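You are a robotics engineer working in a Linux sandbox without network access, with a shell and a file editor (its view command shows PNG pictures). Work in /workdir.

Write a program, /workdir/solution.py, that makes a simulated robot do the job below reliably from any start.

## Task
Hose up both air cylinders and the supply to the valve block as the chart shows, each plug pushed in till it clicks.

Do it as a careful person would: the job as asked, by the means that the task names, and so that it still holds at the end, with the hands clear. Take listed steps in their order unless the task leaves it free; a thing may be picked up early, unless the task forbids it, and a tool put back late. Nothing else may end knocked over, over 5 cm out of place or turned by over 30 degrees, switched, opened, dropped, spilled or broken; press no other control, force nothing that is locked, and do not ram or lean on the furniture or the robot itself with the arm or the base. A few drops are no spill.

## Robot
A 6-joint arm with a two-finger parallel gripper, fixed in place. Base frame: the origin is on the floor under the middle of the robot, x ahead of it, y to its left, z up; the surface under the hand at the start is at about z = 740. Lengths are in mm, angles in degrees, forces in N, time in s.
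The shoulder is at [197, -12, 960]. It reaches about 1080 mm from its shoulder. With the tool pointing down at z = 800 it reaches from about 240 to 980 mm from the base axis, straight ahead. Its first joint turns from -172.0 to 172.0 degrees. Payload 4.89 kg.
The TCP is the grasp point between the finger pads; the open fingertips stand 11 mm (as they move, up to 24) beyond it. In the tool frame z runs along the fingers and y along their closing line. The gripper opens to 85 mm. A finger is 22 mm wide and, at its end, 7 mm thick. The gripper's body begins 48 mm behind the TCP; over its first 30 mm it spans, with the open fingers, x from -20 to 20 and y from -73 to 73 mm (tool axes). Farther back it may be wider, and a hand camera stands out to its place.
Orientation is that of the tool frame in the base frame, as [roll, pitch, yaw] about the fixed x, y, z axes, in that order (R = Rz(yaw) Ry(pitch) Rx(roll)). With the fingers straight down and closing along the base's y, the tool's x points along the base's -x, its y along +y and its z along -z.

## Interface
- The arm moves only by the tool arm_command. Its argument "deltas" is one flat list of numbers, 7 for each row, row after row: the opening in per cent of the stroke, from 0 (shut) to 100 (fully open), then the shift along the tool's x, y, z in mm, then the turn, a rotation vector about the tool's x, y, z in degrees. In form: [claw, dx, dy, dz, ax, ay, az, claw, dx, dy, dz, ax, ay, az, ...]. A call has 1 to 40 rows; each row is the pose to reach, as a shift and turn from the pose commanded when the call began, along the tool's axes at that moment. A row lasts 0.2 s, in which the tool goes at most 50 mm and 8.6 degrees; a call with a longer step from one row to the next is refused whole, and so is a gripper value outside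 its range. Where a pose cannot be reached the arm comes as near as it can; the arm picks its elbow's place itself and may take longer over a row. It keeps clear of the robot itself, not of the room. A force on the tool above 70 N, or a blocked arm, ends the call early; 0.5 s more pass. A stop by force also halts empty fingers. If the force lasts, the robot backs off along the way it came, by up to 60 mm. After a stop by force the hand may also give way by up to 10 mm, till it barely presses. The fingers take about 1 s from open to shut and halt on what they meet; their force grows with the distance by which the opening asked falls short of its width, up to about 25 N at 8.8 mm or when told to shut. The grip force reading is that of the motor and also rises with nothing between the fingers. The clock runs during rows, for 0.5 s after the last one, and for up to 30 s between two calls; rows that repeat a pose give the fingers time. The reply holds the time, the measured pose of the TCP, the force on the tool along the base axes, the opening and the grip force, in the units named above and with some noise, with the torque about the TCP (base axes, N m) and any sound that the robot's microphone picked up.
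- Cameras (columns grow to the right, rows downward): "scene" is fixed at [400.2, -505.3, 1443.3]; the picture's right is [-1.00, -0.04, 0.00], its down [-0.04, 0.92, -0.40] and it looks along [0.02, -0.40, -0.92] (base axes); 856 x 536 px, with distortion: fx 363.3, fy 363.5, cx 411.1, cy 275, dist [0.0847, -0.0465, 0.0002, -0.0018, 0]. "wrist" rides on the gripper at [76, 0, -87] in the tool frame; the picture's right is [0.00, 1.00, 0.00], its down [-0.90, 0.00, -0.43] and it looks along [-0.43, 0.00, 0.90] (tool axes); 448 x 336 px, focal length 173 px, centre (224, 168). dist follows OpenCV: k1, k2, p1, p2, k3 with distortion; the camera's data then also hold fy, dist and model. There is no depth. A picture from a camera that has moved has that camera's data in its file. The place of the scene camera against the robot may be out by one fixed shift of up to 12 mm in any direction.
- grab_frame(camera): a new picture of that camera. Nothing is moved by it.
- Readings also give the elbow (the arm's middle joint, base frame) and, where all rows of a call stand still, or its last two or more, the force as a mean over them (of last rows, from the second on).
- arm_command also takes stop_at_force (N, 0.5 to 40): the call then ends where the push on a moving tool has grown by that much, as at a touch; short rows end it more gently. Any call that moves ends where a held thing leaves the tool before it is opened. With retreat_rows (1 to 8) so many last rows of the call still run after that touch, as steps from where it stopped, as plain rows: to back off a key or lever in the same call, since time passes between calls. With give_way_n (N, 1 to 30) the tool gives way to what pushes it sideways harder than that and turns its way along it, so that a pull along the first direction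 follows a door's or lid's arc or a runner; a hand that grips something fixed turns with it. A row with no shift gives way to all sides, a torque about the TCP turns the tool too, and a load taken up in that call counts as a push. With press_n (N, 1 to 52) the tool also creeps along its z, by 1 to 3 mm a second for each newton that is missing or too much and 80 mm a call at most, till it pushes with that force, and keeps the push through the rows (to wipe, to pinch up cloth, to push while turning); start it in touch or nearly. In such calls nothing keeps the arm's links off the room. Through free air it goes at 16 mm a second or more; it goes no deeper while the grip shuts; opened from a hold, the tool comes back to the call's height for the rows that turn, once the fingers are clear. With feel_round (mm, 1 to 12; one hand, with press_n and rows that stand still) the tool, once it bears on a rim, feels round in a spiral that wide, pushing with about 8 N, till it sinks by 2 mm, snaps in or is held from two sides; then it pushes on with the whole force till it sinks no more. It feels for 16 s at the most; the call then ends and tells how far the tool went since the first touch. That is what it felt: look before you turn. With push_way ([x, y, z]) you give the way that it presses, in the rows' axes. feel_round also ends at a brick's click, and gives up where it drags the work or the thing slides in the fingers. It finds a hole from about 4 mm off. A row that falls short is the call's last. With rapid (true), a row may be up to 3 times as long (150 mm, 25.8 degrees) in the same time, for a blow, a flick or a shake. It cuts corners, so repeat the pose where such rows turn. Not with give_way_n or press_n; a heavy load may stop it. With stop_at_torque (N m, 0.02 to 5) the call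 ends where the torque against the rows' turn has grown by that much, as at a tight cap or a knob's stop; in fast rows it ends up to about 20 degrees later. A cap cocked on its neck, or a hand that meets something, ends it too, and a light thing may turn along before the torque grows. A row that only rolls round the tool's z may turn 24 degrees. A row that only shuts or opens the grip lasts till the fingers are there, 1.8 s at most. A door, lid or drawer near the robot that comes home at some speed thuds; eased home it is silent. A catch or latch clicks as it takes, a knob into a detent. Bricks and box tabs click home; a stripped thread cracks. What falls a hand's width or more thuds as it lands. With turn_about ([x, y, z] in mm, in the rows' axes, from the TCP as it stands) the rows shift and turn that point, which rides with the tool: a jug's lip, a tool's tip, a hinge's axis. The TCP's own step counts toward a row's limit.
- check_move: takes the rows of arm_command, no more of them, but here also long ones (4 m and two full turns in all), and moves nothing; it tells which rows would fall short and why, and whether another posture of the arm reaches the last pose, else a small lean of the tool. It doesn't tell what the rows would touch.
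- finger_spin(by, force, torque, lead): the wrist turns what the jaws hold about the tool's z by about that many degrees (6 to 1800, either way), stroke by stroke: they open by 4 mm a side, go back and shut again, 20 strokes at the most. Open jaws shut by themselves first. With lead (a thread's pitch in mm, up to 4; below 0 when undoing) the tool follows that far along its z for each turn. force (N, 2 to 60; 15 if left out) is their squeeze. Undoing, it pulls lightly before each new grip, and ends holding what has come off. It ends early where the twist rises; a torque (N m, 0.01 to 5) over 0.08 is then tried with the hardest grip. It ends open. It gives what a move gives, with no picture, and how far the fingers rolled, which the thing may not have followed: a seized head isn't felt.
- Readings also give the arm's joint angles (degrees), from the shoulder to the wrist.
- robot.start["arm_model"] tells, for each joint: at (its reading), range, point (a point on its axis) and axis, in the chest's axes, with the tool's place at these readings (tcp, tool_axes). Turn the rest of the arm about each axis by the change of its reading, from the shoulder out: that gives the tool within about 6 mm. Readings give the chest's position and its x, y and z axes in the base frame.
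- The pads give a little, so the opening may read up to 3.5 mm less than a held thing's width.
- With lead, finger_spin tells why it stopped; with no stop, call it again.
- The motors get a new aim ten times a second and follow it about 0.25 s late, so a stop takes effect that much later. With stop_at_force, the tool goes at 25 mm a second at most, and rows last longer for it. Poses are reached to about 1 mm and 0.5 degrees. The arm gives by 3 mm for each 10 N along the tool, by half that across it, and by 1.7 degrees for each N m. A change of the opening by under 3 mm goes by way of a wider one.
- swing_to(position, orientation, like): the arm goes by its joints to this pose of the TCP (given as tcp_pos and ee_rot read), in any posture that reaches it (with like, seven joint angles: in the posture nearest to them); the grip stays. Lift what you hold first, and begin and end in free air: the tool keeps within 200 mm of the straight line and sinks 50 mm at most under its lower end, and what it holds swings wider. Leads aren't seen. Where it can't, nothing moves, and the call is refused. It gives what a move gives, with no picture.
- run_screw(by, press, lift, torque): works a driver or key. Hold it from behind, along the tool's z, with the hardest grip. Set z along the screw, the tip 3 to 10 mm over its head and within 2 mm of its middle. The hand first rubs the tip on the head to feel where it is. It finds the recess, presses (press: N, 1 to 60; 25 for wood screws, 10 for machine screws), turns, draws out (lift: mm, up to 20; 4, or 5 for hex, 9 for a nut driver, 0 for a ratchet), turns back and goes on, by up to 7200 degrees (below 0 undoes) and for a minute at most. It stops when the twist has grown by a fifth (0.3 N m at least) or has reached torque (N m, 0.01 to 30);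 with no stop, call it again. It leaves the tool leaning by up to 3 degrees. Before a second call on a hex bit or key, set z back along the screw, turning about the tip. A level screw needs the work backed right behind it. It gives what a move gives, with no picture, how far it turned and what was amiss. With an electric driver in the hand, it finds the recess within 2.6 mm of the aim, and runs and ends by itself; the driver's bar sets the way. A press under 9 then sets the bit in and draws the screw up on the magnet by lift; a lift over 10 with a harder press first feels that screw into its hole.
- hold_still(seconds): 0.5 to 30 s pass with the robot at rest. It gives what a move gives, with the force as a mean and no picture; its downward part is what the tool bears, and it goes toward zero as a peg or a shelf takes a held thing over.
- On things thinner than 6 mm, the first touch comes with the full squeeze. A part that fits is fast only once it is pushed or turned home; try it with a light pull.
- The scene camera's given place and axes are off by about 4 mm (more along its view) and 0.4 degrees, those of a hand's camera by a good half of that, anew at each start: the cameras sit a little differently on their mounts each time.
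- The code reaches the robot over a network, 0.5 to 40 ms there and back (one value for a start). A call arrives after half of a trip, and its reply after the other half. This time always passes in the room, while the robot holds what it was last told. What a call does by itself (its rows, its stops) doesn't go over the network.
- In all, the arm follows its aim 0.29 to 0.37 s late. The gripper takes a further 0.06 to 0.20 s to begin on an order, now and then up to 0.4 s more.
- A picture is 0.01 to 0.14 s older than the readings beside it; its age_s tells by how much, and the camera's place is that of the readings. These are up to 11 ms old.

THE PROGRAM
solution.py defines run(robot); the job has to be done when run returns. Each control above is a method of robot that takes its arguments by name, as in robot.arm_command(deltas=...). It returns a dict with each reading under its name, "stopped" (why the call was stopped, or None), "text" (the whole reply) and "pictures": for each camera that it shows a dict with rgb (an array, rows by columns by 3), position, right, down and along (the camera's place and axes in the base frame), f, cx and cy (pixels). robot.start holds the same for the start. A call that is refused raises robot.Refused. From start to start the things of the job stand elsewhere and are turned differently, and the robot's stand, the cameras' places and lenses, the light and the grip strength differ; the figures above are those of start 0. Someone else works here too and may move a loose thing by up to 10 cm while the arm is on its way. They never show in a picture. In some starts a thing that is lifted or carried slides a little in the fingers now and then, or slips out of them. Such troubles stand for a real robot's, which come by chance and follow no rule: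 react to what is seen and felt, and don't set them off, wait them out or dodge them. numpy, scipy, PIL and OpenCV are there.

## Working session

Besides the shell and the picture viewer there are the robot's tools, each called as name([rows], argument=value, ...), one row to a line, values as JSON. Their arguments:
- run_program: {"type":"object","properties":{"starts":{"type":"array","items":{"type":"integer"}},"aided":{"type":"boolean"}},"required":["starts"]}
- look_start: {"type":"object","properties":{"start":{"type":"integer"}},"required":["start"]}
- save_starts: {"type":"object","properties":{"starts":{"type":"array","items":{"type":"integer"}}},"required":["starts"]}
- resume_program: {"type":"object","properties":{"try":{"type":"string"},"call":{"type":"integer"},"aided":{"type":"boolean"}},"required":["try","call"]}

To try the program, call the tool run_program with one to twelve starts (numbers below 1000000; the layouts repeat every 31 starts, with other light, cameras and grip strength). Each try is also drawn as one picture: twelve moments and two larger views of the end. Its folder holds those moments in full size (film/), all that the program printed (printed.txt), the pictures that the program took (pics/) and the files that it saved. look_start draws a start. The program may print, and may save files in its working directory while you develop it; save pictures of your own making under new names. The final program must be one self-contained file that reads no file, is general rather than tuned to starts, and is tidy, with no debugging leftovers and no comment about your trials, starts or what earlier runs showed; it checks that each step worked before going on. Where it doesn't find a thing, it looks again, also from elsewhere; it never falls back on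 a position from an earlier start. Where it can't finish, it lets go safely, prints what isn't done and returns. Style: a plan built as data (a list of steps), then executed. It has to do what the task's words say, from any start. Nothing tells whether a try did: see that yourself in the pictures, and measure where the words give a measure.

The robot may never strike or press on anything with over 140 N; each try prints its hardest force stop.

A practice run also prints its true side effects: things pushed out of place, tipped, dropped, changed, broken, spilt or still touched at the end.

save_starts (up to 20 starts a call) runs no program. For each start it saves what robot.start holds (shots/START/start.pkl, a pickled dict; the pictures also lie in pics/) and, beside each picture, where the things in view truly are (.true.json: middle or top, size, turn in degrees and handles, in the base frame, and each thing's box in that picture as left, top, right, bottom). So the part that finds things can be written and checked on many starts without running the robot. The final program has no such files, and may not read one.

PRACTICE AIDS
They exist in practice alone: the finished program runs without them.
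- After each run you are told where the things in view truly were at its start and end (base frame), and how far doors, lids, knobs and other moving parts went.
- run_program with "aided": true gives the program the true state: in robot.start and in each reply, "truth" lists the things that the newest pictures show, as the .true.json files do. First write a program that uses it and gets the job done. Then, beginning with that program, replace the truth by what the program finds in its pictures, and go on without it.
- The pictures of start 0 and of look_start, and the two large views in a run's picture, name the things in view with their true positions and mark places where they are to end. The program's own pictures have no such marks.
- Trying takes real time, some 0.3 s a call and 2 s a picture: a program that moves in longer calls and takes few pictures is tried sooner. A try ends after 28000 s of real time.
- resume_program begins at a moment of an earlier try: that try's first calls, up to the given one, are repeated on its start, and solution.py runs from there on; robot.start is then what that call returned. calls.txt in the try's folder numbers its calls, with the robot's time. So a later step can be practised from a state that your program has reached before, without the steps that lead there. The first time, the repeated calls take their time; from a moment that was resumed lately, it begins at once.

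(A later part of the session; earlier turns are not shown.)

```bash
cd /workdir && cat dev/dbg.py && cat dev/sv.py && ls runs/012_start128 | head -30 && grep -n -E '^[=!]|^\s*[=!]' runs/012_start128/log.txt | head -60
```

```text
import pickle, os, time, traceback, functools
np.set_printoptions(precision=1, suppress=True, linewidth=200)
KNOWN=['clock','tcp_pos','ee_rot','force','moment','finger_gap','grasp_force','joint angles','elbow',"joints allow a turn about the tool's z of",'chest position','chest axes','mean force']
LOG=open('log.txt','w',buffering=1); STATE={'n':0,'calls':0,'tag':'','job':None,'quiet':False}
def log(*a): print(*a,file=LOG)
def fmt(x):
    if isinstance(x,Pose): return 'Pose%s%s'%(x.place,x.angles)
    if isinstance(x,Plug): return 'Plug(%s %s y%.0f r%.1f s%.2f)'%(x.colour,x.middle,x.yaw,x.rise,x.score)
    if isinstance(x,Grip): return 'Grip(%s gap %.0f cost %.0f shove %.0f)'%(fmt(x.pose),x.gap,x.cost,np.linalg.norm(x.shove))
    if isinstance(x,Pick): return 'Pick(%s %s %s lane %s)'%(fmt(x.plug),x.port,fmt(x.grip),x.lay and x.lay.lane)
    if isinstance(x,Shift): return 'Shift(%s w%.0f to %s)'%(fmt(x.grip),x.width,fmt(x.goal))
    if isinstance(x,Hose): return 'Hose(%.1f)'%x.cost
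    if isinstance(x,(Scene,View)): return type(x).__name__
    if isinstance(x,(tuple,list)): return '('+', '.join(map(fmt,x))+')'
    if isinstance(x,np.ndarray) and x.ndim==2: return 'curve to %s'%x[-1,:2]
    if isinstance(x,float): return '%.1f'%x
    return str(x)
_send=Arm.send
def send(self,rows,**o):
    r=_send(self,rows,**o); STATE['calls']+=1; L=self.reading
    extra=[x for x in L['text'].split('\n') if x.split(':')[0] not in KNOWN]
    if not STATE['quiet'] or extra or L['stopped']: log('    #%d t%.0f'%(STATE['calls'],L['clock']),fmt(self.pose),'F',self.force,'gap',L['finger_gap'],L['stopped'] or '',extra or '',o or '')
    return r
Arm.send=send
_look=Job.look
def look(self,pose=None):
    if pose is not None: self.arm.move(self.arm.within_reach(pose),rest=2)
    real=self.robot
    class Spy:
        def grab_frame(s,**k):
            r=real.grab_frame(**k); STATE['calls']+=1; STATE['n']+=1; p=dict(r['pictures']['wrist']); p['rgb']=cv2.imencode('.png',np.ascontiguousarray(p['rgb']))[1]
            pickle.dump(dict(picture=p,gap=self.arm.gap,white=self.white,mount=self.mount,frame=(self.arm.frame.origin,self.arm.frame.yaw),pose=(self.arm.pose.place,*self.arm.pose.angles),hold=self.hold and vars(self.hold)),open('w%03d.pkl'%STATE['n'],'wb'))
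            return r
    self.robot=Spy()
    try: return _look(self)
    finally: self.robot=real
Job.look=look
def spy(name,quiet=False):
    f=getattr(Job,name,None)
    if f is None: return
    @functools.wraps(f)
    def g(self,*a,**k):
        n=STATE['n']; q=STATE['quiet']; STATE['quiet']=quiet or q
        if name in('shift','press_again'): STATE.setdefault('notes',[]).append(name)
        log('>',name,*map(fmt,a),'[call %d]'%STATE['calls'])
        try: r=f(self,*a,**k)
        except Setback as e:
            log('!',name,e,'pics %d-%d'%(n+1,STATE['n']))
            if name=='plug_in': STATE.setdefault('notes',[]).append(a[0].colour[0]+':'+str(e)[:24])
            raise
        finally: STATE['quiet']=q
        if r is not None or STATE['n']>n: log('<',name,fmt(r),'pics %d-%d'%(n+1,STATE['n']) if STATE['n']>n else '')
        if name=='survey':
            r=self.scene
            log('   ',[(h.ends[0].colour[0],round(float(h.cost),1),h.ends[1].score>0) for h in r.hoses if h.cost>9 or not h.ends[1].score],{c[0]:round(float(m),1) for c,m in r.margins.items()},len(r.plugs),' '.join('%.1f'%p.middle[1] for e in r.fitted.values() for p in e))
            pickle.dump(dict(pics=(n+1,STATE['n']),seated={(l.colour,l.ports):[p.port for p in e] for l,e in r.fitted.items()},hoses=[(h.ends[0].colour,h.path) for h in r.hoses],plugs=[(p.colour,p.middle,p.yaw,p.rise,p.score) for p in r.plugs]),open('s%03d.pkl'%(n+1),'wb'))
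            return
        if name=='check_hold': log('    hold',self.hold.middle)
        if name=='find_ports': log('    frame',self.arm.frame,self.mount)
        return r
    setattr(Job,name,g)
for _n in ('find_ports','survey','look_closely'): spy(_n,True)
for _n in ('take','shift','bring_round','draw_out_and_lay','push_home','press','press_again','let_go','plug_in','check_hold'): spy(_n)
def spyf(name):
    f=globals()[name]
    def g(*a):
        r=f(*a); log('=',name,fmt(r)); return r
    globals()[name]=g
for _n in ('pick_first_end','pick_second_end','plan_shift'): spyf(_n)
_run=run
def run(robot):
    t=time.time()
    try: _run(robot)
    except Exception: log(traceback.format_exc()); print(traceback.format_exc()[-600:])
    print('wall %.0f cpu %.0f pics %d'%(time.time()-t,time.process_time(),STATE['n']),STATE.get('notes',''))
from load import *
# usage: sv.py runs/A[:lo-hi] runs/B ...
ims,labs=[],[]
for a in sys.argv[1:]:
    d,_,r=a.partition(':'); lo,hi=map(int,r.split('-')) if r else (0,999)
    for f in sorted(glob.glob(d+'/s[0-9]*.pkl')):
        if lo<=int(f[-7:-4])<=hi: ims.append(sketch(pickle.load(open(f,'rb')),0.4)); labs.append(d.split('start')[1]+':'+f[-7:-4])
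montage(ims,'v/a.png',4,400,labs)
calls.txt
film
film.png
log.txt
pics
printed.txt
s009.pkl
s022.pkl
s035.pkl
s048.pkl
s061.pkl
s076.pkl
s089.pkl
s102.pkl
s115.pkl
s128.pkl
s137.pkl
s146.pkl
s155.pkl
s164.pkl
s173.pkl
s182.pkl
s191.pkl
s200.pkl
s209.pkl
s218.pkl
s227.pkl
s236.pkl
s245.pkl
s254.pkl
13:= pick_first_end Pick(Plug(blue [ 22.4 120.    7.6] y351 r0.6 s0.97) valve A1 Grip(Pose[ 34.3 118.1  24.7][-9.1  0.   0. ] gap 27 cost 0 shove 0) lane 210)
50:= pick_second_end Pick(Plug(blue [252.9 239.1   8.3] y206 r2.3 s0.98) cylinder A1 Grip(Pose[242.1 233.8  24.8][206.   0.   0.] gap 27 cost 0 shove 0) lane None)
85:= pick_first_end Pick(Plug(blue [-316.8   45.     6.7] y4 r1.1 s0.95) cylinder A2 Grip(Pose[-304.8   45.9   24.7][3.9 0.  0. ] gap 27 cost 0 shove 0) lane 230)
123:= pick_second_end Pick(Plug(blue [ 26.2 256.9   7.3] y215 r1.6 s0.97) valve A2 Grip(Pose[ 16.4 250.1  24.7][214.8   0.    0. ] gap 27 cost 0 shove 0) lane None)
160:= pick_first_end Pick(Plug(yellow [219.6 186.4   7.7] y180 r0.4 s0.98) cylinder B1 Grip(Pose[207.6 186.5  24.7][179.6   0.    0. ] gap 27 cost 0 shove 0) lane 210)
213:= pick_second_end Pick(Plug(yellow [-103.2  225.3    7.7] y355 r0.9 s0.98) valve B1 Grip(Pose[-91.2 224.3  24.7][-4.9  0.   0. ] gap 27 cost 0 shove 0) lane None)
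247:= pick_first_end Pick(Plug(yellow [-230.8  111.3    8. ] y354 r1.0 s0.99) cylinder B2 Grip(Pose[-218.8  110.1   24.7][-5.9  0.   0. ] gap 27 cost 0 shove 0) lane 220)
289:= pick_second_end Pick(Plug(yellow [ 98.7 239.1   7.5] y187 r2.1 s0.99) valve B2 Grip(Pose[ 86.8 237.7  24.7][186.9   0.    0. ] gap 27 cost 0 shove 0) lane None)
324:= pick_first_end Pick(Plug(red [-366.6  192.6    7.8] y355 r0.9 s0.98) supply P Grip(Pose[-354.6  191.6   24.7][-4.9  0.   0. ] gap 27 cost 0 shove 0) lane 220)
369:= pick_second_end None
370:! plug_in no plug of that hose is clearly in sight pics 137-136
376:= pick_second_end Pick(Plug(red [139.6 224.6 161.2] y38 r0.0 s0.00) valve P None lane None)
378:= plan_shift Shift(Grip(Pose[169.5 248.1 164.9][38.  0.  0.] gap 18 cost 0 shove 0) w6 to Pose[-122.6  231.3   34. ][-10.   0.   0.])
387:! take the fingers did not close on the right thing pics 146-145
388:! shift the fingers did not close on the right thing pics 146-145
389:! plug_in the fingers did not close on the right thing pics 146-145
395:= pick_second_end Pick(Plug(red [139.1 284.9   3.2] y10 r0.0 s0.00) valve P None lane None)
397:= plan_shift Shift(Grip(Pose[179.  291.9  49.1][11.  0.  0.] gap 18 cost 0 shove 0) w6 to Pose[-93.1 226.2  34. ][-10.   0.   0.])
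405:! take the fingers did not close on the right thing pics 155-154
406:! shift the fingers did not close on the right thing pics 155-154
407:! plug_in the fingers did not close on the right thing pics 155-154
414:= pick_second_end Pick(Plug(red [151.5 288.    3.2] y0 r0.0 s0.00) valve P None lane None)
416:= plan_shift Shift(Grip(Pose[194.3 288.   64.1][0. 0. 0.] gap 18 cost 0 shove 0) w6 to Pose[-67.3 238.5  34. ][-10.   0.   0.])
424:! take the fingers did not close on the right thing pics 164-163
425:! shift the fingers did not close on the right thing pics 164-163
426:! plug_in the fingers did not close on the right thing pics 164-163
433:= pick_second_end Pick(Plug(red [125.3 268.5   2.3] y16 r0.0 s0.00) valve P None lane None)
435:= plan_shift Shift(Grip(Pose[152.5 276.3  46.6][16.  0.  0.] gap 18 cost 0 shove 0) w6 to Pose[-111.6  246.3   34. ][-10.   0.   0.])
442:! take the fingers did not close on the right thing pics 173-172
443:! shift the fingers did not close on the right thing pics 173-172
444:! plug_in the fingers did not close on the right thing pics 173-172
451:= pick_second_end Pick(Plug(red [148.4 294.9   3.2] y2 r0.0 s0.00) valve P None lane None)
453:= plan_shift Shift(Grip(Pose[346.  287.9  24.7][94.2  0.   0. ] gap 18 cost 12 shove 0) w6 to Pose[183.8 194.1  24.7][170.   0.   0.])
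471:= pick_second_end Pick(Plug(red [-18.7 313.2   3.2] y2 r0.0 s0.00) valve P None lane None)
473:= plan_shift Shift(Grip(Pose[282.2 294.7  24.7][96.8  0.   0. ] gap 18 cost 0 shove 0) w6 to Pose[169.  196.7  24.7][170.   0.   0.])
490:= pick_second_end Pick(Plug(red [-35.5 332.    3.2] y0 r0.0 s0.00) valve P None lane None)
492:= plan_shift Shift(Grip(Pose[206.5 267.   30.6][107.2   0.    0. ] gap 18 cost 0 shove 0) w6 to Pose[176.  226.8  30.6][176.7   0.    0. ])
509:= pick_second_end Pick(Plug(red [452.4 241.3 159.4] y154 r0.0 s0.00) valve P None lane None)
511:= plan_shift Shift(Grip(Pose[413.3 260.4 162.1][154.  20.   0.] gap 18 cost 20 shove 0) w6 to Pose[-84.7 254.3  34. ][ 0. 20.  0.])
519:! take the fingers did not close on the right thing pics 209-208
520:! shift the fingers did not close on the right thing pics 209-208
521:! plug_in the fingers did not close on the right thing pics 209-208
527:= pick_second_end None
528:! plug_in no plug of that hose is clearly in sight pics 218-217
534:= pick_second_end Pick(Plug(red [ 44.8 224.6  11.8] y34 r0.0 s0.00) valve P None lane None)
536:= plan_shift Shift(Grip(Pose[ 68.3 240.4  56.1][34.  0.  0.] gap 18 cost 0 shove 0) w6 to Pose[-122.6  230.8   34. ][-10.   0.   0.])
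545:! take the fingers did not close on the right thing pics 227-226
546:! shift the fingers did not close on the right thing pics 227-226
547:! plug_in the fingers did not close on the right thing pics 227-226
554:= pick_second_end Pick(Plug(red [517.9 352.8   3.2] y178 r0.0 s0.00) valve P None lane None)
556:= plan_shift Shift(Grip(Pose[252.7 284.5  30.1][129.   0.   0.] gap 18 cost 0 shove 0) w6 to Pose[169.  196.4  30.1][170.   0.   0.])
573:= pick_second_end Pick(Plug(red [339.2 174.6  92.6] y116 r0.0 s0.00) valve P None lane None)
575:= plan_shift Shift(Grip(Pose[312.7 222.7 108.6][120.   0.   0.] gap 18 cost 0 shove 0) w6 to Pose[-96.9 243.   34. ][-10.   0.   0.])
584:! take the fingers did not close on the right thing pics 245-244
585:! shift the fingers did not close on the right thing pics 245-244
586:! plug_in the fingers did not close on the right thing pics 245-244
593:= pick_second_end Pick(Plug(red [531.9 359.5   3.2] y-176 r0.0 s0.00) valve P None lane None)
595:= plan_shift Shift(Grip(Pose[263.1 273.7  38. ][120.4   0.    0. ] gap 18 cost 0 shove 0) w6 to Pose[183.8 193.4  34. ][170.   0.   0.])
612:= pick_second_end Pick(Plug(red [-43.5 315.7   3.2] y0 r0.0 s0.00) valve P None lane None)
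614:= plan_shift Shift(Grip(Pose[279.7 249.2  39.5][114.   0.   0.] gap 18 cost 0 shove 0) w6 to Pose[202.4 173.9  34. ][170.   0.   0.])
```

```bash
cd /workdir && cat src/c_hoses.py
```

```text
# ------------------------------------------------------------------ plugs and hoses

class Evidence:
    """What several views agree on: for each colour, how surely each cell of space holds it."""
    LOW, HIGH, CELL = np.array([-560.0, -130.0, 3.5]), np.array([620.0, 360.0, 100.0]), np.array([2.0, 2.0, 4.0])

    def __init__(self, views):
        self.views = views
        x, y, z = (np.arange(*span, dtype=np.float32) for span in zip(self.LOW, self.HIGH, self.CELL))
        shape = (len(z), len(x), len(y), len(COLOURS))
        total, weight = np.zeros(shape, np.float32), np.zeros(shape, np.float32)
        for view in views:
            trust = np.dstack([view.trust[colour] for colour in COLOURS])
            belief = trust * np.log(np.dstack([view.tint[colour] for colour in COLOURS]) + 0.2)
            dx, dy, dz = (np.float32(span - at) for span, at in zip((x[:, None], y, z), view.place))
            lens = np.array([[view.focal, 0, view.centre[0]], [0, view.focal, view.centre[1]], [0, 0, 1]]) @ view.axes.T
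            flat = [np.float32(row[0] * dx + row[1] * dy) for row in lens]
            for k, drop in enumerate(dz):
                depth = np.maximum(flat[2] + np.float32(lens[2, 2] * drop), 1)
                column, row = ((flat[i] + np.float32(lens[i, 2] * drop)) / depth for i in (0, 1))
                distance = np.sqrt(dx ** 2 + dy ** 2 + drop ** 2)
                open_view = distance < cv2.remap(view.rail_depth, column, row, cv2.INTER_NEAREST)
                share = (open_view * np.minimum(300 / distance, 1.2) ** 3)[..., None]
                total[k] += share * cv2.remap(belief, column, row, cv2.INTER_LINEAR)
                weight[k] += share * cv2.remap(trust, column, row, cv2.INTER_LINEAR)
        doubt = 0.1
        sure = np.exp((total + doubt * np.log(0.6)) / (weight + doubt)) - 0.2
        self.sure = {colour: sure[..., i].transpose(1, 2, 0) for i, colour in enumerate(COLOURS)}

    def at(self, colour, points):
        cells = (np.asarray(points) - self.LOW) / self.CELL
        cells[..., 2] = np.maximum(cells[..., 2], 0)
        return ndimage.map_coordinates(self.sure[colour], np.moveaxis(cells, -1, 0), order=1)

    def sleeves(self, colour):
        """Rough poses of what looks like a plug's sleeve: a thick piece with a blunt end and a hose behind."""
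        sure = self.sure[colour]
        thick = ndimage.uniform_filter(sure[:, :, 1:7], (6, 6, 1))
        tops = np.argwhere((thick == ndimage.maximum_filter(thick, (3, 3, 1))) & (thick > 0.6))
        if not len(tops):
            return []
        places = self.LOW + (tops + (-0.5, -0.5, 1)) * self.CELL
        yaws, rises, slides = (v.ravel() for v in np.meshgrid(np.arange(0, 360, 10.0), (-20, 0, 20, 40), (-6, -3, 0, 3, 6)))
        back, side = bearing(yaws, rises), bearing(yaws + 90)

        def mean(spots):
            along, across = np.array(spots, float).T[:, :, None, None]
            offsets = (along + slides[:, None]) * back + across * side
            return self.at(colour, places[:, None, None] + offsets).mean(1)

        flanks = [mean([(along, 5 * sign) for along in (-7, -2, 3, 7)]) for sign in (-1, 1)]
        ahead = mean([(-14, -3), (-14, 3), (-15, 0), (-20, 0)])
        behind = mean([(12, 0), (18, 0), (24, 0)])
        neck = np.minimum(*[mean([(22, 7 * sign), (0, 12 * sign)]) for sign in (-1, 1)])
        scores = np.minimum(*flanks) * (1 - ahead) * behind * (1 - neck) - 0.002 * np.abs(rises) - 0.004 * places[:, 2:]
        found = []
        for i in np.argsort(-scores.max(1)):
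            k = scores[i].argmax()
            plug = Plug(colour, places[i] + (slides[k] - 8) * back[k], yaws[k], rises[k], scores[i, k])
            if plug.score > 0.12 and not any(plug.is_like(other, 14.0) for other in found):
                found.append(plug)
        return found[:8]


@dataclass(eq=False)
class Plug:
    """`yaw` and `rise` give the way from the tip back to the hose."""
    colour: str
    middle: np.ndarray
    yaw: float
    rise: float = 0.0
    score: float = 1.0
    port: str = None

    SLEEVE = ((-1.0, PLUG_RADIUS), (18.0, PLUG_RADIUS), (26.0, 4.2))      # (way back, radius)
    NUT = ((-9.0, 8.0), (-1.0, 8.0))

    @classmethod
    def seated(cls, colour, port):
        return cls(colour, PORTS[port] + SEATED * OUT, 90.0, port=port)

    @property
    def back(self):
        return bearing(self.yaw, self.rise)

    @property
    def is_proud(self):
        """Whether a plug in a port stands out further than the latch allows."""
        return self.middle @ OUT > SEATED + 1.8

    def point(self, way_back):
        return self.middle + np.multiply.outer(way_back, self.back)

    def is_like(self, other, within):
        return np.linalg.norm(self.point(8) - other.point(8)) < within and self.back @ other.back > 0.5

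    def outline(self, view, part):
        circle = bearing(self.yaw + 90, np.arange(0, 360, 30)) @ turn(bearing(self.yaw + 90), -self.rise).T
        rings = [self.point(way) + radius * circle for way, radius in part]
        return cv2.convexHull(np.float32(view.project(np.concatenate(rings))))[:, 0].astype(float)

    def outside(self, view, part, pixels):
        """How many pixels each of these lies outside the picture of a part; below 0 inside."""
        corners = self.outline(view, part)
        normals = unit(np.roll(corners, -1, 0) - corners) @ [[0, -1], [1, 0]]
        return (pixels @ normals.T - (corners * normals).sum(1)).max(1)


def fit_plug(plug, views):
    """Fit a plug's pose to the outline of its sleeve in several views. The score tells the match."""
    def posed(state):
        return Plug(plug.colour, state[:3], state[3], state[4])

    def patch(view, guess):
        scale = view.focal / np.linalg.norm(guess.middle - view.place)
        corners = guess.outline(view, Plug.SLEEVE + Plug.NUT)
        low, high = np.int32(corners.min(0) - 4 * scale), np.int32(corners.max(0) + 4 * scale + 2)
        pixels = np.mgrid[low[0]:high[0], low[1]:high[1]].reshape(2, -1).T.astype(float)
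        near = guess.outside(view, ((-8.0, PLUG_RADIUS), (20.0, PLUG_RADIUS)), pixels) < 3 * scale
        near &= guess.outside(view, ((27.0, 6.0), (40.0, 8.0)), pixels) > 0
        in_open = sample(view.rail_depth, pixels) > view.focal / scale - 12
        trust = sample(view.trust[plug.colour], pixels) * near * in_open
        return view, pixels[trust > 0.3], trust[trust > 0.3], sample(view.tint[plug.colour], pixels[trust > 0.3])

    def cover(guess, view, part, pixels, swell):
        return 0.5 - 0.5 * np.tanh((guess.outside(view, part, pixels) - swell) / 1.1)

    def misfits(state):
        guess, parts = posed(state), []
        for view, pixels, trust, tint in patches:
            model = cover(guess, view, Plug.SLEEVE, pixels, state[5])
            if (view.place - guess.point(-1.0)) @ guess.back < 0:
                model *= 1 - cover(guess, view, Plug.NUT, pixels, -state[5])
            parts.append(trust * (state[6] * model - tint))
        return np.concatenate(parts + [[0.2 * (state[2] - PLUG_RADIUS), 0.03 * state[4], state[5]]])

    state = np.r_[plug.middle, plug.yaw, plug.rise, 0.0, 1.0]
    views = sorted((view for view in views if view.sees(plug.point(8.0))),
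                   key=lambda view: np.linalg.norm(view.place - plug.middle))[:5]
    for _ in range(2):
        patches = [found for found in (patch(view, posed(state)) for view in views) if len(found[1]) > 20]
        if len(patches) < 2:
            return Plug(plug.colour, plug.middle, plug.yaw, plug.rise, 0.0)
        fit = least_squares(lambda step: misfits(state + step), np.zeros(7), x_scale=(1, 1, 1, 3, 3, 0.3, 0.1),
                            loss="soft_l1", f_scale=0.25, max_nfev=10, ftol=1e-3,
                            jac=lambda step: slopes(misfits, state + step, (0.1, 0.1, 0.1, 0.3, 0.3, 0.05, 0.02)))
        state = state + fit.x
    fitted = posed(state)
    seen = np.concatenate([trust * (tint - tint.mean()) for _, _, trust, tint in patches])
    fitted.score = float(1 - (fit.fun[:-3] ** 2).sum() / (seen @ seen + 1e-6))
    return fitted


def sleeve_edge(view, plug):
    """How far behind its supposed place a plug lies, by the front edge of its sleeve, and how clear that edge is."""
    ways = np.arange(-18, 30, 0.25)
    side = unit(np.cross(view.place - plug.middle, plug.back))
    crest = plug.point(ways) + (PLUG_RADIUS - 0.2) * np.cross(plug.back, side)
    tint = np.mean([sample(view.tint[plug.colour], view.project(crest + way * side)) for way in (-2, 0, 2)], 0)
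    total = np.r_[0, np.cumsum(tint)]
    at = np.arange(16, len(ways) - 56)
    clarity = (total[at + 16] - 2 * total[at] + total[at - 16]) / 16 * (total[at + 56] - total[at]) / 56
    return ways[at[clarity.argmax()]] - Plug.SLEEVE[0][0], clarity.max()


def plug_in_port(views, colour, port):
    """The plug of this colour that stands in a port, as far out as it is seen to be; or None."""
    plug = Plug.seated(colour, port)
    views = sorted((view for view in views if view.sees(plug.middle)), key=lambda view: np.linalg.norm(view.place - plug.middle))
    pixels = [view.project(plug.point([12.0, 16, 20, 24])) for view in views]
    trust = np.array([sample(view.trust[colour], at) for view, at in zip(views, pixels)])
    tint = np.array([sample(view.tint[colour], at) for view, at in zip(views, pixels)])
    shifts = [shift for shift, clarity in (sleeve_edge(view, plug) for view in views[:4]) if clarity > 0.3 and shift > -5]
    if len(shifts) < 2 or (trust * tint).sum() < 0.6 * trust.sum():
        return None
    plug.middle = plug.point(np.median(shifts))
    return plug


def slopes(function, state, steps):
    here = function(state)
    return np.column_stack([(function(state + shift) - here) / shift.sum() for shift in np.diag(steps)])


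@dataclass(eq=False)
class Hose:
    """`path` leads from the first plug to the second, which is None if it wasn't seen."""
    ends: tuple
    path: np.ndarray
    cost: float

    STEP = 5.0

    def path_from(self, plug):
        return self.path if plug is self.ends[0] else self.path[::-1]

    def other(self, plug):
        return self.ends[plug is self.ends[0]]

    def with_guessed_end(self):
        """This hose with a second plug where its path ends."""
        back = unit(self.path[-2] - self.path[-1])
        guess = Plug(self.ends[0].colour, self.path[-1] - PLUG_HALF * back, heading(back), score=0.0)
        return Hose((self.ends[0], guess), self.path, self.cost)


def trace(evidence, start, goals):
    """Follow a hose from a plug for its known length, keeping every likely way open.
    Returns the best way to each of the goals that it can reach, and the best way with no goal."""
    length = HOSE_LENGTH[start.colour]
    bends = np.array(list(itertools.product((0, -4, 4, -10, 10, -22, 22), (0, -9, 9))), float)
    places, angles, costs = start.point([PLUG_HALF]), np.array([[start.yaw, start.rise]]), np.zeros(1)
    history, hoses = [(places, None)], {}

    def note(goal, index, cost):
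        if goal not in hoses or cost < hoses[goal].cost:
            path = []
            for points, parents in history[::-1]:
                path.append(points[index])
                index = None if parents is None else parents[index]
            hoses[goal] = Hose((start, goal), np.array(path[::-1]), cost)

    for gone in np.arange(1, (length + 25) / Hose.STEP) * Hose.STEP:
        parents = np.repeat(np.arange(len(places)), len(bends))
        bend = np.tile(bends, (len(places), 1))
        angles = angles[parents] + bend
        places = places[parents] + Hose.STEP * bearing(*angles.T)
        grounded = places[:, 2] < HOSE_RADIUS
        places[grounded, 2], angles[grounded, 1] = HOSE_RADIUS, 0.0
        costs = (costs[parents] + np.maximum(0.85 - evidence.at(start.colour, places), 0)
                 + 0.0006 * (bend ** 2).sum(1) + 0.001 * places[:, 2])
        order = np.argsort(costs)
        order = order[costs[order] < costs.min() + 8]
        cells = np.floor(np.c_[places[order] / (3, 3, 6), angles[order] / (12, 20)]) @ 200.0 ** np.arange(5)
        keep = order[np.sort(np.unique(cells, return_index=True)[1])][:500]
        places, angles, costs = places[keep], angles[keep], costs[keep]
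        history.append((places, parents[keep]))
        if gone == length:
            note(None, 0, costs[0] + 12.0)
        for goal in goals if gone > length - 30 else ():
            gaps = np.linalg.norm(places - goal.point(PLUG_HALF), axis=1)
            totals = (costs + (gaps / 5) ** 2 + 4 * (1 + bearing(*angles.T) @ goal.back)
                      + ((gone - length) / 8) ** 2)
            note(goal, totals.argmin(), totals.min())
    return list(hoses.values())


def find_hoses(evidence, colour, seated):
    """The likeliest layout of all hoses of a colour, given the plugs already seated for each of them.
    Also returns the free plugs, and by how much the next best pairing of the plugs is worse."""
    plugs = []
    for plug in sorted((fit_plug(rough, evidence.views) for rough in evidence.sleeves(colour)), key=lambda p: -p.score):
        taken = plugs + [end for ends in seated for end in ends]
        if plug.score > 0.45 and not any(plug.is_like(other, 14.0) for other in taken):
            plugs.append(plug)
    loose = [hose for plug in plugs for hose in trace(evidence, plug, [p for p in plugs if p is not plug])] \
        if not all(seated) else []
    choices = []
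    for ends in seated:
        if len(ends) == 2:
            choices.append(trace(evidence, ends[0], ends[1:]))
        else:
            choices.append(trace(evidence, ends[0], plugs) if ends else loose + [None])

    layouts = []
    for layout in itertools.product(*choices):
        hoses = [hose for hose in layout if hose]
        ends = [end for hose in hoses for end in hose.ends if end]
        if len(set(ends)) == len(ends):
            shared = sum((cKDTree(a.path).query(b.path)[0] < 3.5).sum() for a, b in itertools.combinations(hoses, 2))
            cost = (sum(hose.cost for hose in hoses) + 60.0 * layout.count(None) + 0.4 * shared
                    + sum(10 * (1 - end.score) for end in ends))
            layouts.append((cost, {frozenset(hose.ends) for hose in hoses}, layout))
    layouts.sort(key=lambda layout: layout[0])
    cost, pairs, layout = layouts[0]
    margin = next((other[0] - cost for other in layouts if other[1] != pairs), FAR)
    return layout, plugs, margin
```

```bash
cd /workdir && sed -n 324,372p runs/012_start128/log.txt; python3 dev/sv.py runs/012_start128:110-210
```

```text
= pick_first_end Pick(Plug(red [-366.6  192.6    7.8] y355 r0.9 s0.98) supply P Grip(Pose[-354.6  191.6   24.7][-4.9  0.   0. ] gap 27 cost 0 shove 0) lane 220)
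> look_closely Plug(red [-366.6  192.6    7.8] y355 r0.9 s0.98) Grip(Pose[-354.6  191.6   24.7][-4.9  0.   0. ] gap 27 cost 0 shove 0) [call 396]
< look_closely Plug(red [-367.2  192.3    7.5] y356 r0.0 s0.99) pics 124-126
> take Grip(Pose[-355.2  191.4   24.7][-4.1  0.   0. ] gap 27 cost 0 shove 0) 15.0 [call 402]
    #403 t694 Pose[-354.1  191.9   42.6][-4.4 -0.3  0. ] F [ 0.   0.1 -0.1] gap 26.7   
    #404 t695 Pose[-355.2  191.5   41.9][-3.9 -0.3 -0. ] F [ 0.8 -0.5  0.1] gap 26.7   
    #405 t697 Pose[-355.8  191.9   25. ][-3.9  0.1 -0.2] F [ 0.1  0.2 -0.4] gap 26.7   {'stop_at_force': 6}
    #406 t698 Pose[-355.8  191.8   25.1][-3.9  0.4  0.2] F [ 0.   0.1 -0.1] gap 14.7   
< take Pose[-355.8  191.9   25. ][-3.9  0.1 -0.2] 
> draw_out_and_lay Pick(Plug(red [-366.6  192.6    7.8] y355 r0.9 s0.98) supply P Grip(Pose[-355.2  191.4   24.7][-4.1  0.   0. ] gap 27 cost 0 shove 0) lane 220) Pose[348.3  22.4  60. ][ 90.    0.1 -42. ] [call 406]
    #407 t707 Pose[-356.   188.9  220.1][-3.9  0.4  0.2] F [ 0.4 -0.   0.3] gap 14.7   {'stop_at_force': 7}
    #408 t715 Pose[-355.8  186.1  415.8][-3.9  0.4  0.2] F [-0.4  0.1  0.3] gap 14.7   {'stop_at_force': 7}
    #409 t723 Pose[-345.4  177.4  588. ][-3.9  0.2 -0.2] F [ 0.1 -0.5  0.1] gap 14.7  ["out of reach, approached as far as the arm can: row 37 (row 37: the arm would meet the robot's body; short by 8.0 mm and 0.0 degrees)"] {'stop_at_force': 7}
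    #410 t724 Pose[-345.7  177.8  589.1][-3.9  0.2 -0.2] F [ 0.6 -0.2 -0.3] gap 14.7  ["out of reach, approached as far as the arm can: row 1 (row 1: the arm would meet the robot's body; short by 4.0 mm and 0.0 degrees)"] {'stop_at_force': 7}
    #411 t733 Pose[-124.2  219.2  620. ][179.7   0.2   0. ] F [-0.5 -0.2  0.2] gap 14.7   
    #412 t739 Pose[228.4 227.3 450.4][180.2   8.4   4.1] F [-0.2  0.4 -0.6] gap 14.7   
    #413 t746 Pose[391.1 229.1  88.1][180.3  11.3   4.5] F [-0.  -0.8  0. ] gap 14.7   
    #414 t752 Pose[348.3  73.1  90. ][ 89.9  -0.1 -41.6] F [-0.1  1.6 -0.1] gap 14.7   
> check_hold [call 414]
< check_hold None pics 127-127
    hold [-11.3   0.   17.5]
> push_home supply P -42 [call 415]
    #416 t756 Pose[348.2  55.8  63. ][ 89.7   0.  -42. ] F [-0.4  0.4 -0.8] gap 14.7   
    #417 t757 Pose[348.8  42.1  59.6][ 89.7   0.  -42. ] F [-1.   0.4 -0.3] gap 14.7   
    #418 t758 Pose[347.9  41.9  59.8][ 90.2   0.  -42. ] F [ 0.4  1.2 -0.5] gap 14.7   
    #419 t760 Pose[348.   31.1  59.1][ 90.3   0.  -42. ] F [-1.6  4.3 -1.9] gap 14.7   
> press Pose[348.3  22.4  60. ][ 90.    0.1 -42. ] [call 419]
    #420 t762 Pose[347.9  27.1  58.9][ 90.3   0.  -42. ] F [-2.3  4.6 -1.6] gap 14.7   
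    #421 t763 Pose[348.2  25.2  59. ][ 90.2  -0.3 -42. ] F [-4.4  9.6 -0.8] gap 14.7   
    #422 t764 Pose[348.5  22.2  58.9][ 90.2  -0.4 -42. ] F [-4.5 13.5 -1. ] gap 14.7   
    #423 t766 Pose[348.1  19.8  59.1][ 90.1  -0.8 -41.9] F [-7.5 16.8 -1.2] gap 14.7  ['heard: snap'] 
    #424 t767 Pose[348.   19.9  58.9][ 90.4  -0.1 -42.1] F [-0.8  3.7 -1.8] gap 14.7   
    #425 t768 Pose[347.9  20.1  59.1][ 90.2   0.1 -42. ] F [ 0.2 -2.9 -4. ] gap 14.7   
    #426 t770 Pose[347.7  20.2  59.1][ 90.4   0.4 -42.1] F [ 1.8 -5.2 -3.1] gap 14.7   
    #427 t771 Pose[347.9  20.3  59.4][ 90.3   0.5 -42.1] F [ 2.  -8.3 -2.8] gap 14.7   
    #428 t772 Pose[347.9  20.2  59.6][ 90.2   0.1 -42. ] F [-2.9  3.3 -3. ] gap 14.7   
< press True 
< plug_in None pics 124-127
> let_go [call 428]
    #429 t774 Pose[347.9  20.2  59.7][ 90.1   0.  -42. ] F [-0.2  0.3 -0.5] gap 26.4   
    #430 t775 Pose[288.7  19.  125.3][ 90.2   0.1 -42. ] F [-0.4 -0.6 -0.2] gap 26.4   
> survey [call 430]
< survey None pics 128-136
    [('r', 49.3, False)] {'b': 11.8, 'y': 11.5, 'r': 10000.0} 9 10.1 9.9 9.6 8.9 10.1 9.4 9.5 9.9 9.6
> plug_in the red hose from valve P to supply P [call 448]
= pick_second_end None
! plug_in no plug of that hose is clearly in sight pics 137-136
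> let_go [call 448]
> survey [call 448]
```

View /workdir/v/a.png

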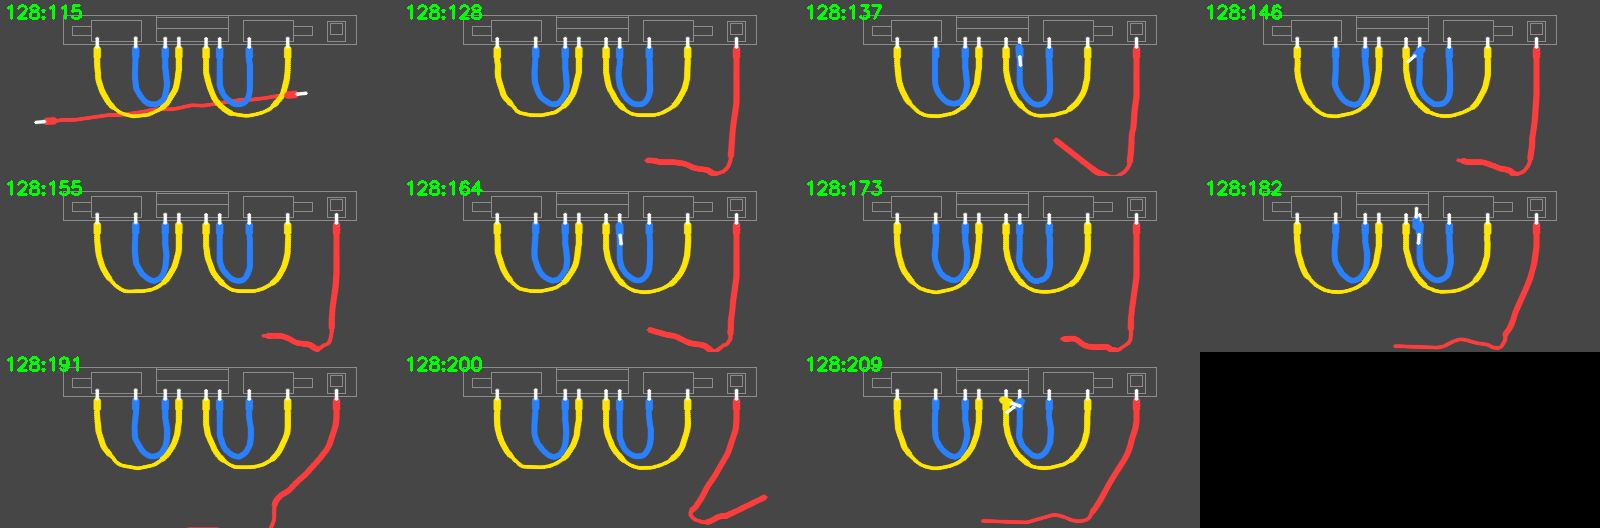

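View /workdir/runs/012_start128/film.png

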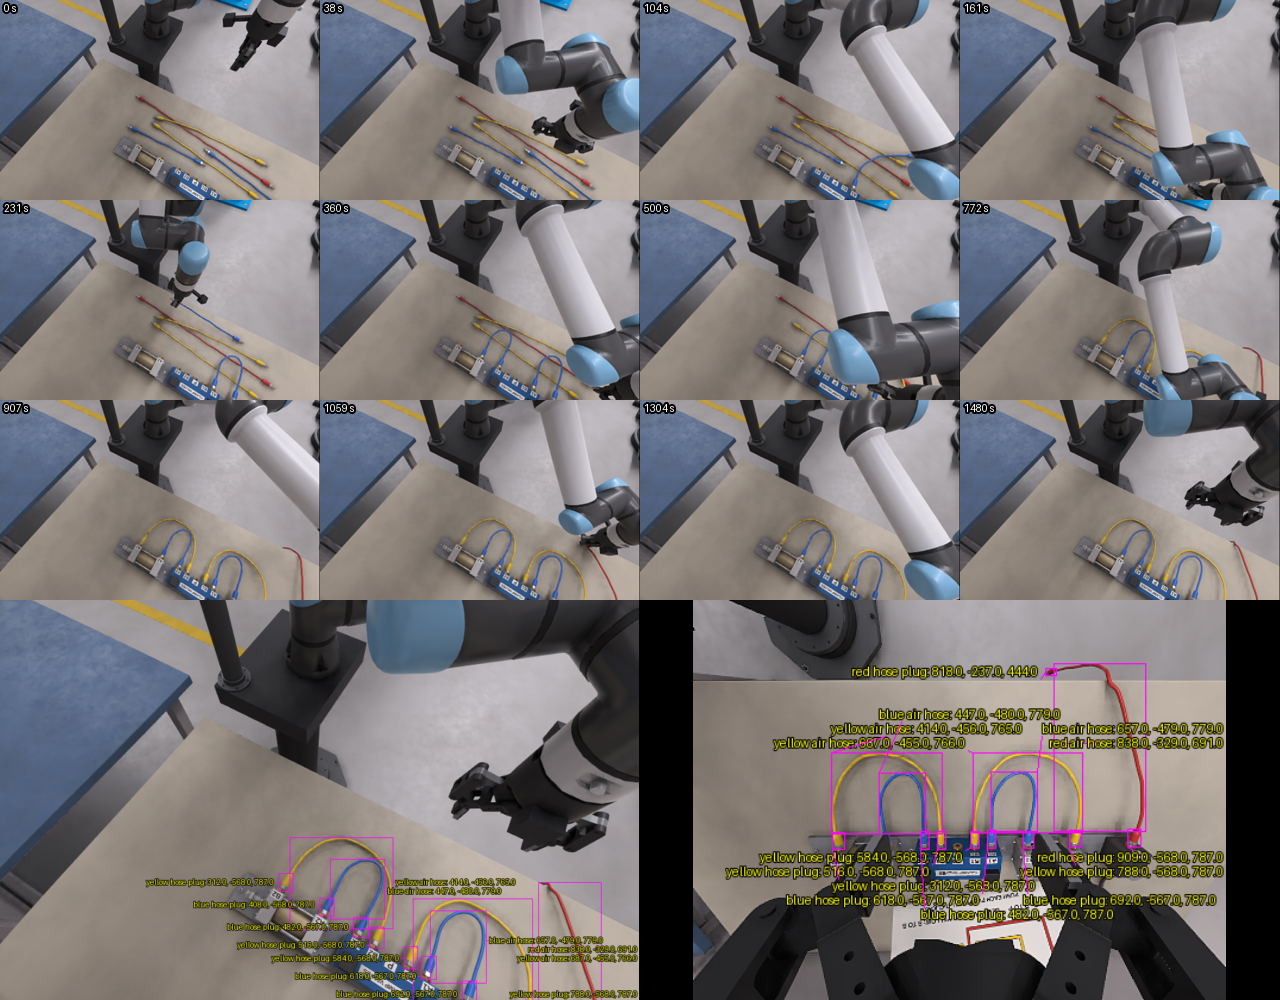

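```bash
cd /workdir && for d in runs/011_* runs/012_*; do echo == $d; grep -A14 -E '^= pick_first_end Pick\(Plug\(red' $d/log.txt | grep -E '^=|^!' | cut -c1-200; grep -E -m1 '^= pick_second_end Pick\(Plug\(red' $d/log.txt | cut -c1-120;  done; echo; for d in runs/012_*; do echo == $d;  grep -E '^= pick_' $d/log.txt | grep -v None$ | sed -E 's/Grip\(.*\) lane/lane/; s/= pick_//' | cut -c1-110 | head -10 ; done
```

```text
== runs/011_start10
== runs/011_start19
== runs/011_start2
== runs/011_start5
== runs/012_start124
= pick_first_end Pick(Plug(red [385.3 226.8   7.9] y181 r1.5 s0.98) supply P Grip(Pose[373.3 226.6  24.7][180.8   0.    0. ] gap 27 cost 0 shove 0) lane 220)
= pick_second_end Pick(Plug(red [-160.   193.7    7.4] y6 r-0.5 s0.98) valve P Grip(Pose[-149.3  207.8   24.7][5.6 0.  0
== runs/012_start125
= pick_first_end Pick(Plug(red [283.5 109.    8. ] y167 r-0.7 s0.98) supply P Grip(Pose[271.8 111.7  24.7][167.2   0.    0. ] gap 27 cost 0 shove 0) lane 160)
= pick_second_end Pick(Plug(red [-168.3  184.9    8. ] y357 r0.3 s0.96) valve P Grip(Pose[-157.   171.2   24.7][-3.3  0.
== runs/012_start127
= pick_first_end Pick(Plug(red [-231.3  186.2    7.7] y1 r-0.8 s0.98) supply P Grip(Pose[-219.3  186.5   24.7][1.5 0.  0. ] gap 27 cost 0 shove 0) lane 220)
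= pick_second_end Pick(Plug(red [-142.4  246.9    7.7] y-3 r-1.6 s0.98) valve P Grip(Pose[-130.4  246.3   24.7][-3.1  0.
== runs/012_start128
= pick_first_end Pick(Plug(red [-366.6  192.6    7.8] y355 r0.9 s0.98) supply P Grip(Pose[-354.6  191.6   24.7][-4.9  0.   0. ] gap 27 cost 0 shove 0) lane 220)
= pick_second_end Pick(Plug(red [139.6 224.6 161.2] y38 r0.0 s0.00) valve P None lane None)
== runs/012_start130
= pick_first_end Pick(Plug(red [414.2 197.3   8.3] y181 r-1.7 s0.99) supply P Grip(Pose[402.2 197.2  24.7][180.7   0.    0. ] gap 27 cost 0 shove 0) lane 220)
= pick_second_end Pick(Plug(red [-154.8  224.5    7.9] y2 r0.1 s0.98) valve P Grip(Pose[-142.9  225.    24.7][2.2 0.  0.
== runs/012_start131
= pick_first_end Pick(Plug(red [-405.6  177.3    6.5] y7 r3.4 s0.98) supply P Grip(Pose[-383.3  180.2   27.1][ 7.2 28.   0. ] gap 27 cost 47 shove 0) lane 220)
= pick_second_end Pick(Plug(red [ -6.  317.8   3.2] y0 r0.0 s0.00) valve P None lane None)
== runs/012_start134
= pick_first_end Pick(Plug(red [419.2 185.    7.9] y172 r-0.5 s0.98) supply P Grip(Pose[407.3 186.6  24.7][172.5   0.    0. ] gap 27 cost 0 shove 0) lane 220)
= pick_second_end Pick(Plug(red [-153.2  209.2    8. ] y6 r-1.3 s0.99) valve P Grip(Pose[-141.3  210.4   24.7][5.8 0.  0
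== runs/012_start135
= pick_first_end Pick(Plug(red [341.2 237.3   9.2] y177 r-0.3 s0.98) supply P Grip(Pose[326.2 238.   26.2][177.4  10.    0. ] gap 27 cost 10 shove 0) lane 220)
= pick_second_end Pick(Plug(red [-143.5  248.8    8. ] y-1 r-2.2 s0.98) valve P Grip(Pose[-131.5  248.6   24.7][-0.7  0.

== runs/012_start124
first_end Pick(Plug(blue [-383.2   75.5   11.8] y321 r22.9 s0.98) valve A1 lane 120)
second_end Pick(Plug(blue [285.  177.5   8.5] y186 r-2.2 s0.97) cylinder A1 None lane None)
second_end Pick(Plug(blue [230.  260.2   8.1] y216 r-1.8 s0.98) cylinder A1 lane None)
first_end Pick(Plug(blue [358.5  58.6   7.9] y184 r4.3 s0.97) valve A2 lane 140)
second_end Pick(Plug(blue [-273.3  208.4    7.8] y344 r-1.9 s0.97) cylinder A2 lane None)
first_end Pick(Plug(yellow [333.5 185.8   7.1] y174 r1.0 s0.99) cylinder B2 lane 190)
second_end Pick(Plug(yellow [107.2 188.    7.9] y175 r-1.5 s0.98) valve B2 lane None)
first_end Pick(Plug(yellow [217.2 139.2   6.9] y183 r1.0 s0.98) cylinder B1 lane 210)
second_end Pick(Plug(yellow [-108.2  213.7    7.9] y-6 r-0.2 s0.98) valve B1 lane None)
second_end Pick(Plug(yellow [-105.7  199.1    8.5] y-2 r-1.6 s0.98) valve B1 lane None)
== runs/012_start125
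first_end Pick(Plug(blue [37.1 86.5  7.4] y176 r2.7 s0.96) cylinder A1 lane 130)
second_end Pick(Plug(blue [-77.9 171.5   8. ] y-3 r3.4 s0.95) valve A1 lane None)
second_end Pick(Plug(blue [-78.8 163.7   8.7] y-1 r1.0 s0.96) valve A1 None lane None)
second_end Pick(Plug(blue [-58.2 180.6  13.9] y4 r2.4 s0.96) valve A1 lane None)
first_end Pick(Plug(blue [23.2 37.   7.7] y-2 r2.9 s0.91) valve A2 lane 140)
first_end Pick(Plug(blue [ -3.8 137.9   7.6] y176 r0.5 s0.96) valve A2 lane 140)
second_end Pick(Plug(blue [-273.7  218.     7.8] y346 r1.1 s0.95) cylinder A2 lane None)
first_end Pick(Plug(yellow [349.  151.    7.7] y181 r1.4 s0.98) cylinder B1 lane 240)
second_end Pick(Plug(yellow [-90.5 252.4   8.1] y351 r-0.7 s0.97) valve B1 lane None)
second_end Pick(Plug(yellow [-90.1 238.4   7.7] y355 r0.8 s0.98) valve B1 lane None)
== runs/012_start127
first_end Pick(Plug(blue [-401.1   90.     7.3] y-2 r1.5 s0.98) valve A1 lane 210)
second_end Pick(Plug(blue [258.8 229.    7.9] y202 r2.5 s0.98) cylinder A1 lane None)
first_end Pick(Plug(blue [270.2  82.8   8.3] y186 r-2.8 s0.97) valve A2 lane 140)
second_end Pick(Plug(blue [-279.6  191.     7.8] y346 r-0.6 s0.97) cylinder A2 lane None)
first_end Pick(Plug(yellow [190.  124.9   7.9] y187 r-1.3 s0.99) cylinder B1 lane 230)
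second_end Pick(Plug(yellow [-95.7 235.6   7.8] y351 r-2.6 s0.98) valve B1 lane None)
first_end Pick(Plug(yellow [-307.6   29.     7.7] y22 r2.0 s0.98) cylinder B2 lane 220)
second_end Pick(Plug(yellow [100.  212.8   7.9] y181 r-1.9 s0.99) valve B2 lane None)
first_end Pick(Plug(red [-231.3  186.2    7.7] y1 r-0.8 s0.98) supply P lane 220)
second_end Pick(Plug(red [-142.4  246.9    7.7] y-3 r-1.6 s0.98) valve P lane None)
== runs/012_start128
first_end Pick(Plug(blue [ 22.4 120.    7.6] y351 r0.6 s0.97) valve A1 lane 210)
second_end Pick(Plug(blue [252.9 239.1   8.3] y206 r2.3 s0.98) cylinder A1 lane None)
first_end Pick(Plug(blue [-316.8   45.     6.7] y4 r1.1 s0.95) cylinder A2 lane 230)
second_end Pick(Plug(blue [ 26.2 256.9   7.3] y215 r1.6 s0.97) valve A2 lane None)
first_end Pick(Plug(yellow [219.6 186.4   7.7] y180 r0.4 s0.98) cylinder B1 lane 210)
second_end Pick(Plug(yellow [-103.2  225.3    7.7] y355 r0.9 s0.98) valve B1 lane None)
first_end Pick(Plug(yellow [-230.8  111.3    8. ] y354 r1.0 s0.99) cylinder B2 lane 220)
second_end Pick(Plug(yellow [ 98.7 239.1   7.5] y187 r2.1 s0.99) valve B2 lane None)
first_end Pick(Plug(red [-366.6  192.6    7.8] y355 r0.9 s0.98) supply P lane 220)
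second_end Pick(Plug(red [139.6 224.6 161.2] y38 r0.0 s0.00) valve P None lane None)
== runs/012_start130
first_end Pick(Plug(blue [-286.5  166.3    7.3] y351 r1.0 s0.98) cylinder A2 lane 140)
second_end Pick(Plug(blue [ 82.3 175.8   8.2] y183 r-0.1 s0.96) valve A2 lane None)
first_end Pick(Plug(blue [82.4 74.   7.3] y-1 r0.9 s0.97) valve A1 lane 140)
second_end Pick(Plug(blue [285.1 185.6   8.7] y184 r1.1 s0.97) cylinder A1 lane None)
second_end Pick(Plug(blue [284.5 177.7   8.9] y185 r0.8 s0.98) cylinder A1 lane None)
first_end Pick(Plug(yellow [-87.4 271.9   8. ] y342 r1.1 s0.98) cylinder B2 lane 230)
second_end Pick(Plug(yellow [ 99.  236.9   7.9] y186 r-0.5 s0.97) valve B2 lane None)
first_end Pick(Plug(yellow [-305.4   28.8    6.5] y3 r2.8 s0.97) cylinder B1 lane 220)
second_end Pick(Plug(yellow [-89.7 244.9   8.2] y354 r0.6 s0.97) valve B1 lane None)
first_end Pick(Plug(red [414.2 197.3   8.3] y181 r-1.7 s0.99) supply P lane 220)
== runs/012_start131
first_end Pick(Plug(blue [39.6 98.   7.3] y6 r0.7 s0.97) cylinder A2 lane 110)
second_end Pick(Plug(blue [ 88.2 145.1   7.6] y174 r2.4 s0.94) valve A2 lane None)
second_end Pick(Plug(blue [ 83.2 133.5   7.9] y170 r0.6 s0.93) valve A2 lane None)
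second_end Pick(Plug(blue [ 81.2 119.8   8. ] y164 r1.0 s0.96) valve A2 lane None)
first_end Pick(Plug(blue [-423.4   -8.     7.7] y7 r4.3 s0.98) valve A1 lane 150)
second_end Pick(Plug(blue [283.8 183.2   7.4] y186 r2.1 s0.96) cylinder A1 lane None)
second_end Pick(Plug(blue [286.1 167.4   7.7] y181 r2.1 s0.97) cylinder A1 lane None)
second_end Pick(Plug(blue [287.8 168.3   8. ] y182 r-0.8 s0.97) cylinder A1 lane None)
second_end Pick(Plug(blue [290.  153.1   7.6] y176 r3.3 s0.97) cylinder A1 lane None)
second_end Pick(Plug(blue [290.5 165.4   7.9] y182 r1.3 s0.96) cylinder A1 None lane None)
== runs/012_start134
first_end Pick(Plug(blue [79.  88.8  7.9] y-0 r0.4 s0.98) cylinder A2 lane 170)
second_end Pick(Plug(blue [ 65.2 203.5   7.5] y195 r2.5 s0.98) valve A2 lane None)
first_end Pick(Plug(blue [-398.8  108.1    7.3] y355 r0.8 s0.98) valve A1 lane 140)
second_end Pick(Plug(blue [289.4 190.2   7.7] y181 r0.9 s0.96) cylinder A1 lane None)
first_end Pick(Plug(yellow [-332.9  161.1    6.9] y355 r0.1 s0.97) cylinder B2 lane 180)
first_end Pick(Plug(yellow [-296.4  178.7    6.6] y4 r4.1 s0.97) cylinder B2 lane 180)
first_end Pick(Plug(yellow [294.1  54.3   7.7] y181 r-0.9 s0.99) cylinder B2 lane 180)
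second_end Pick(Plug(yellow [114.5 171.4   7.6] y171 r0.7 s0.98) valve B2 lane None)
first_end Pick(Plug(yellow [-301.2  178.7    6.8] y8 r3.3 s0.97) valve B1 lane 140)
second_end Pick(Plug(yellow [387.4 162.5   8.5] y170 r-1.2 s0.98) cylinder B1 lane None)
== runs/012_start135
first_end Pick(Plug(blue [57.8 92.4  7.7] y6 r2.5 s0.97) cylinder A1 lane 200)
second_end Pick(Plug(blue [-40.5 239.8   7.5] y332 r3.1 s0.97) valve A1 lane None)
first_end Pick(Plug(blue [-331.5   70.5    7.1] y354 r1.7 s0.97) cylinder A2 lane 210)
second_end Pick(Plug(blue [ 45.8 232.3   7.2] y205 r1.7 s0.97) valve A2 lane None)
first_end Pick(Plug(yellow [-242.9  137.7    7.1] y2 r1.8 s0.98) cylinder B1 lane 190)
second_end Pick(Plug(yellow [-104.9  220.7    7.6] y-2 r2.7 s0.97) valve B1 lane None)
first_end Pick(Plug(yellow [-51.7 166.    7.4] y1 r-0.0 s0.98) valve B2 lane 140)
second_end Pick(Plug(yellow [-384.5  150.3    6.9] y13 r1.0 s0.96) cylinder B2 lane None)
first_end Pick(Plug(red [341.2 237.3   9.2] y177 r-0.3 s0.98) supply P lane 220)
second_end Pick(Plug(red [-143.5  248.8    8. ] y-1 r-2.2 s0.98) valve P lane None)
```

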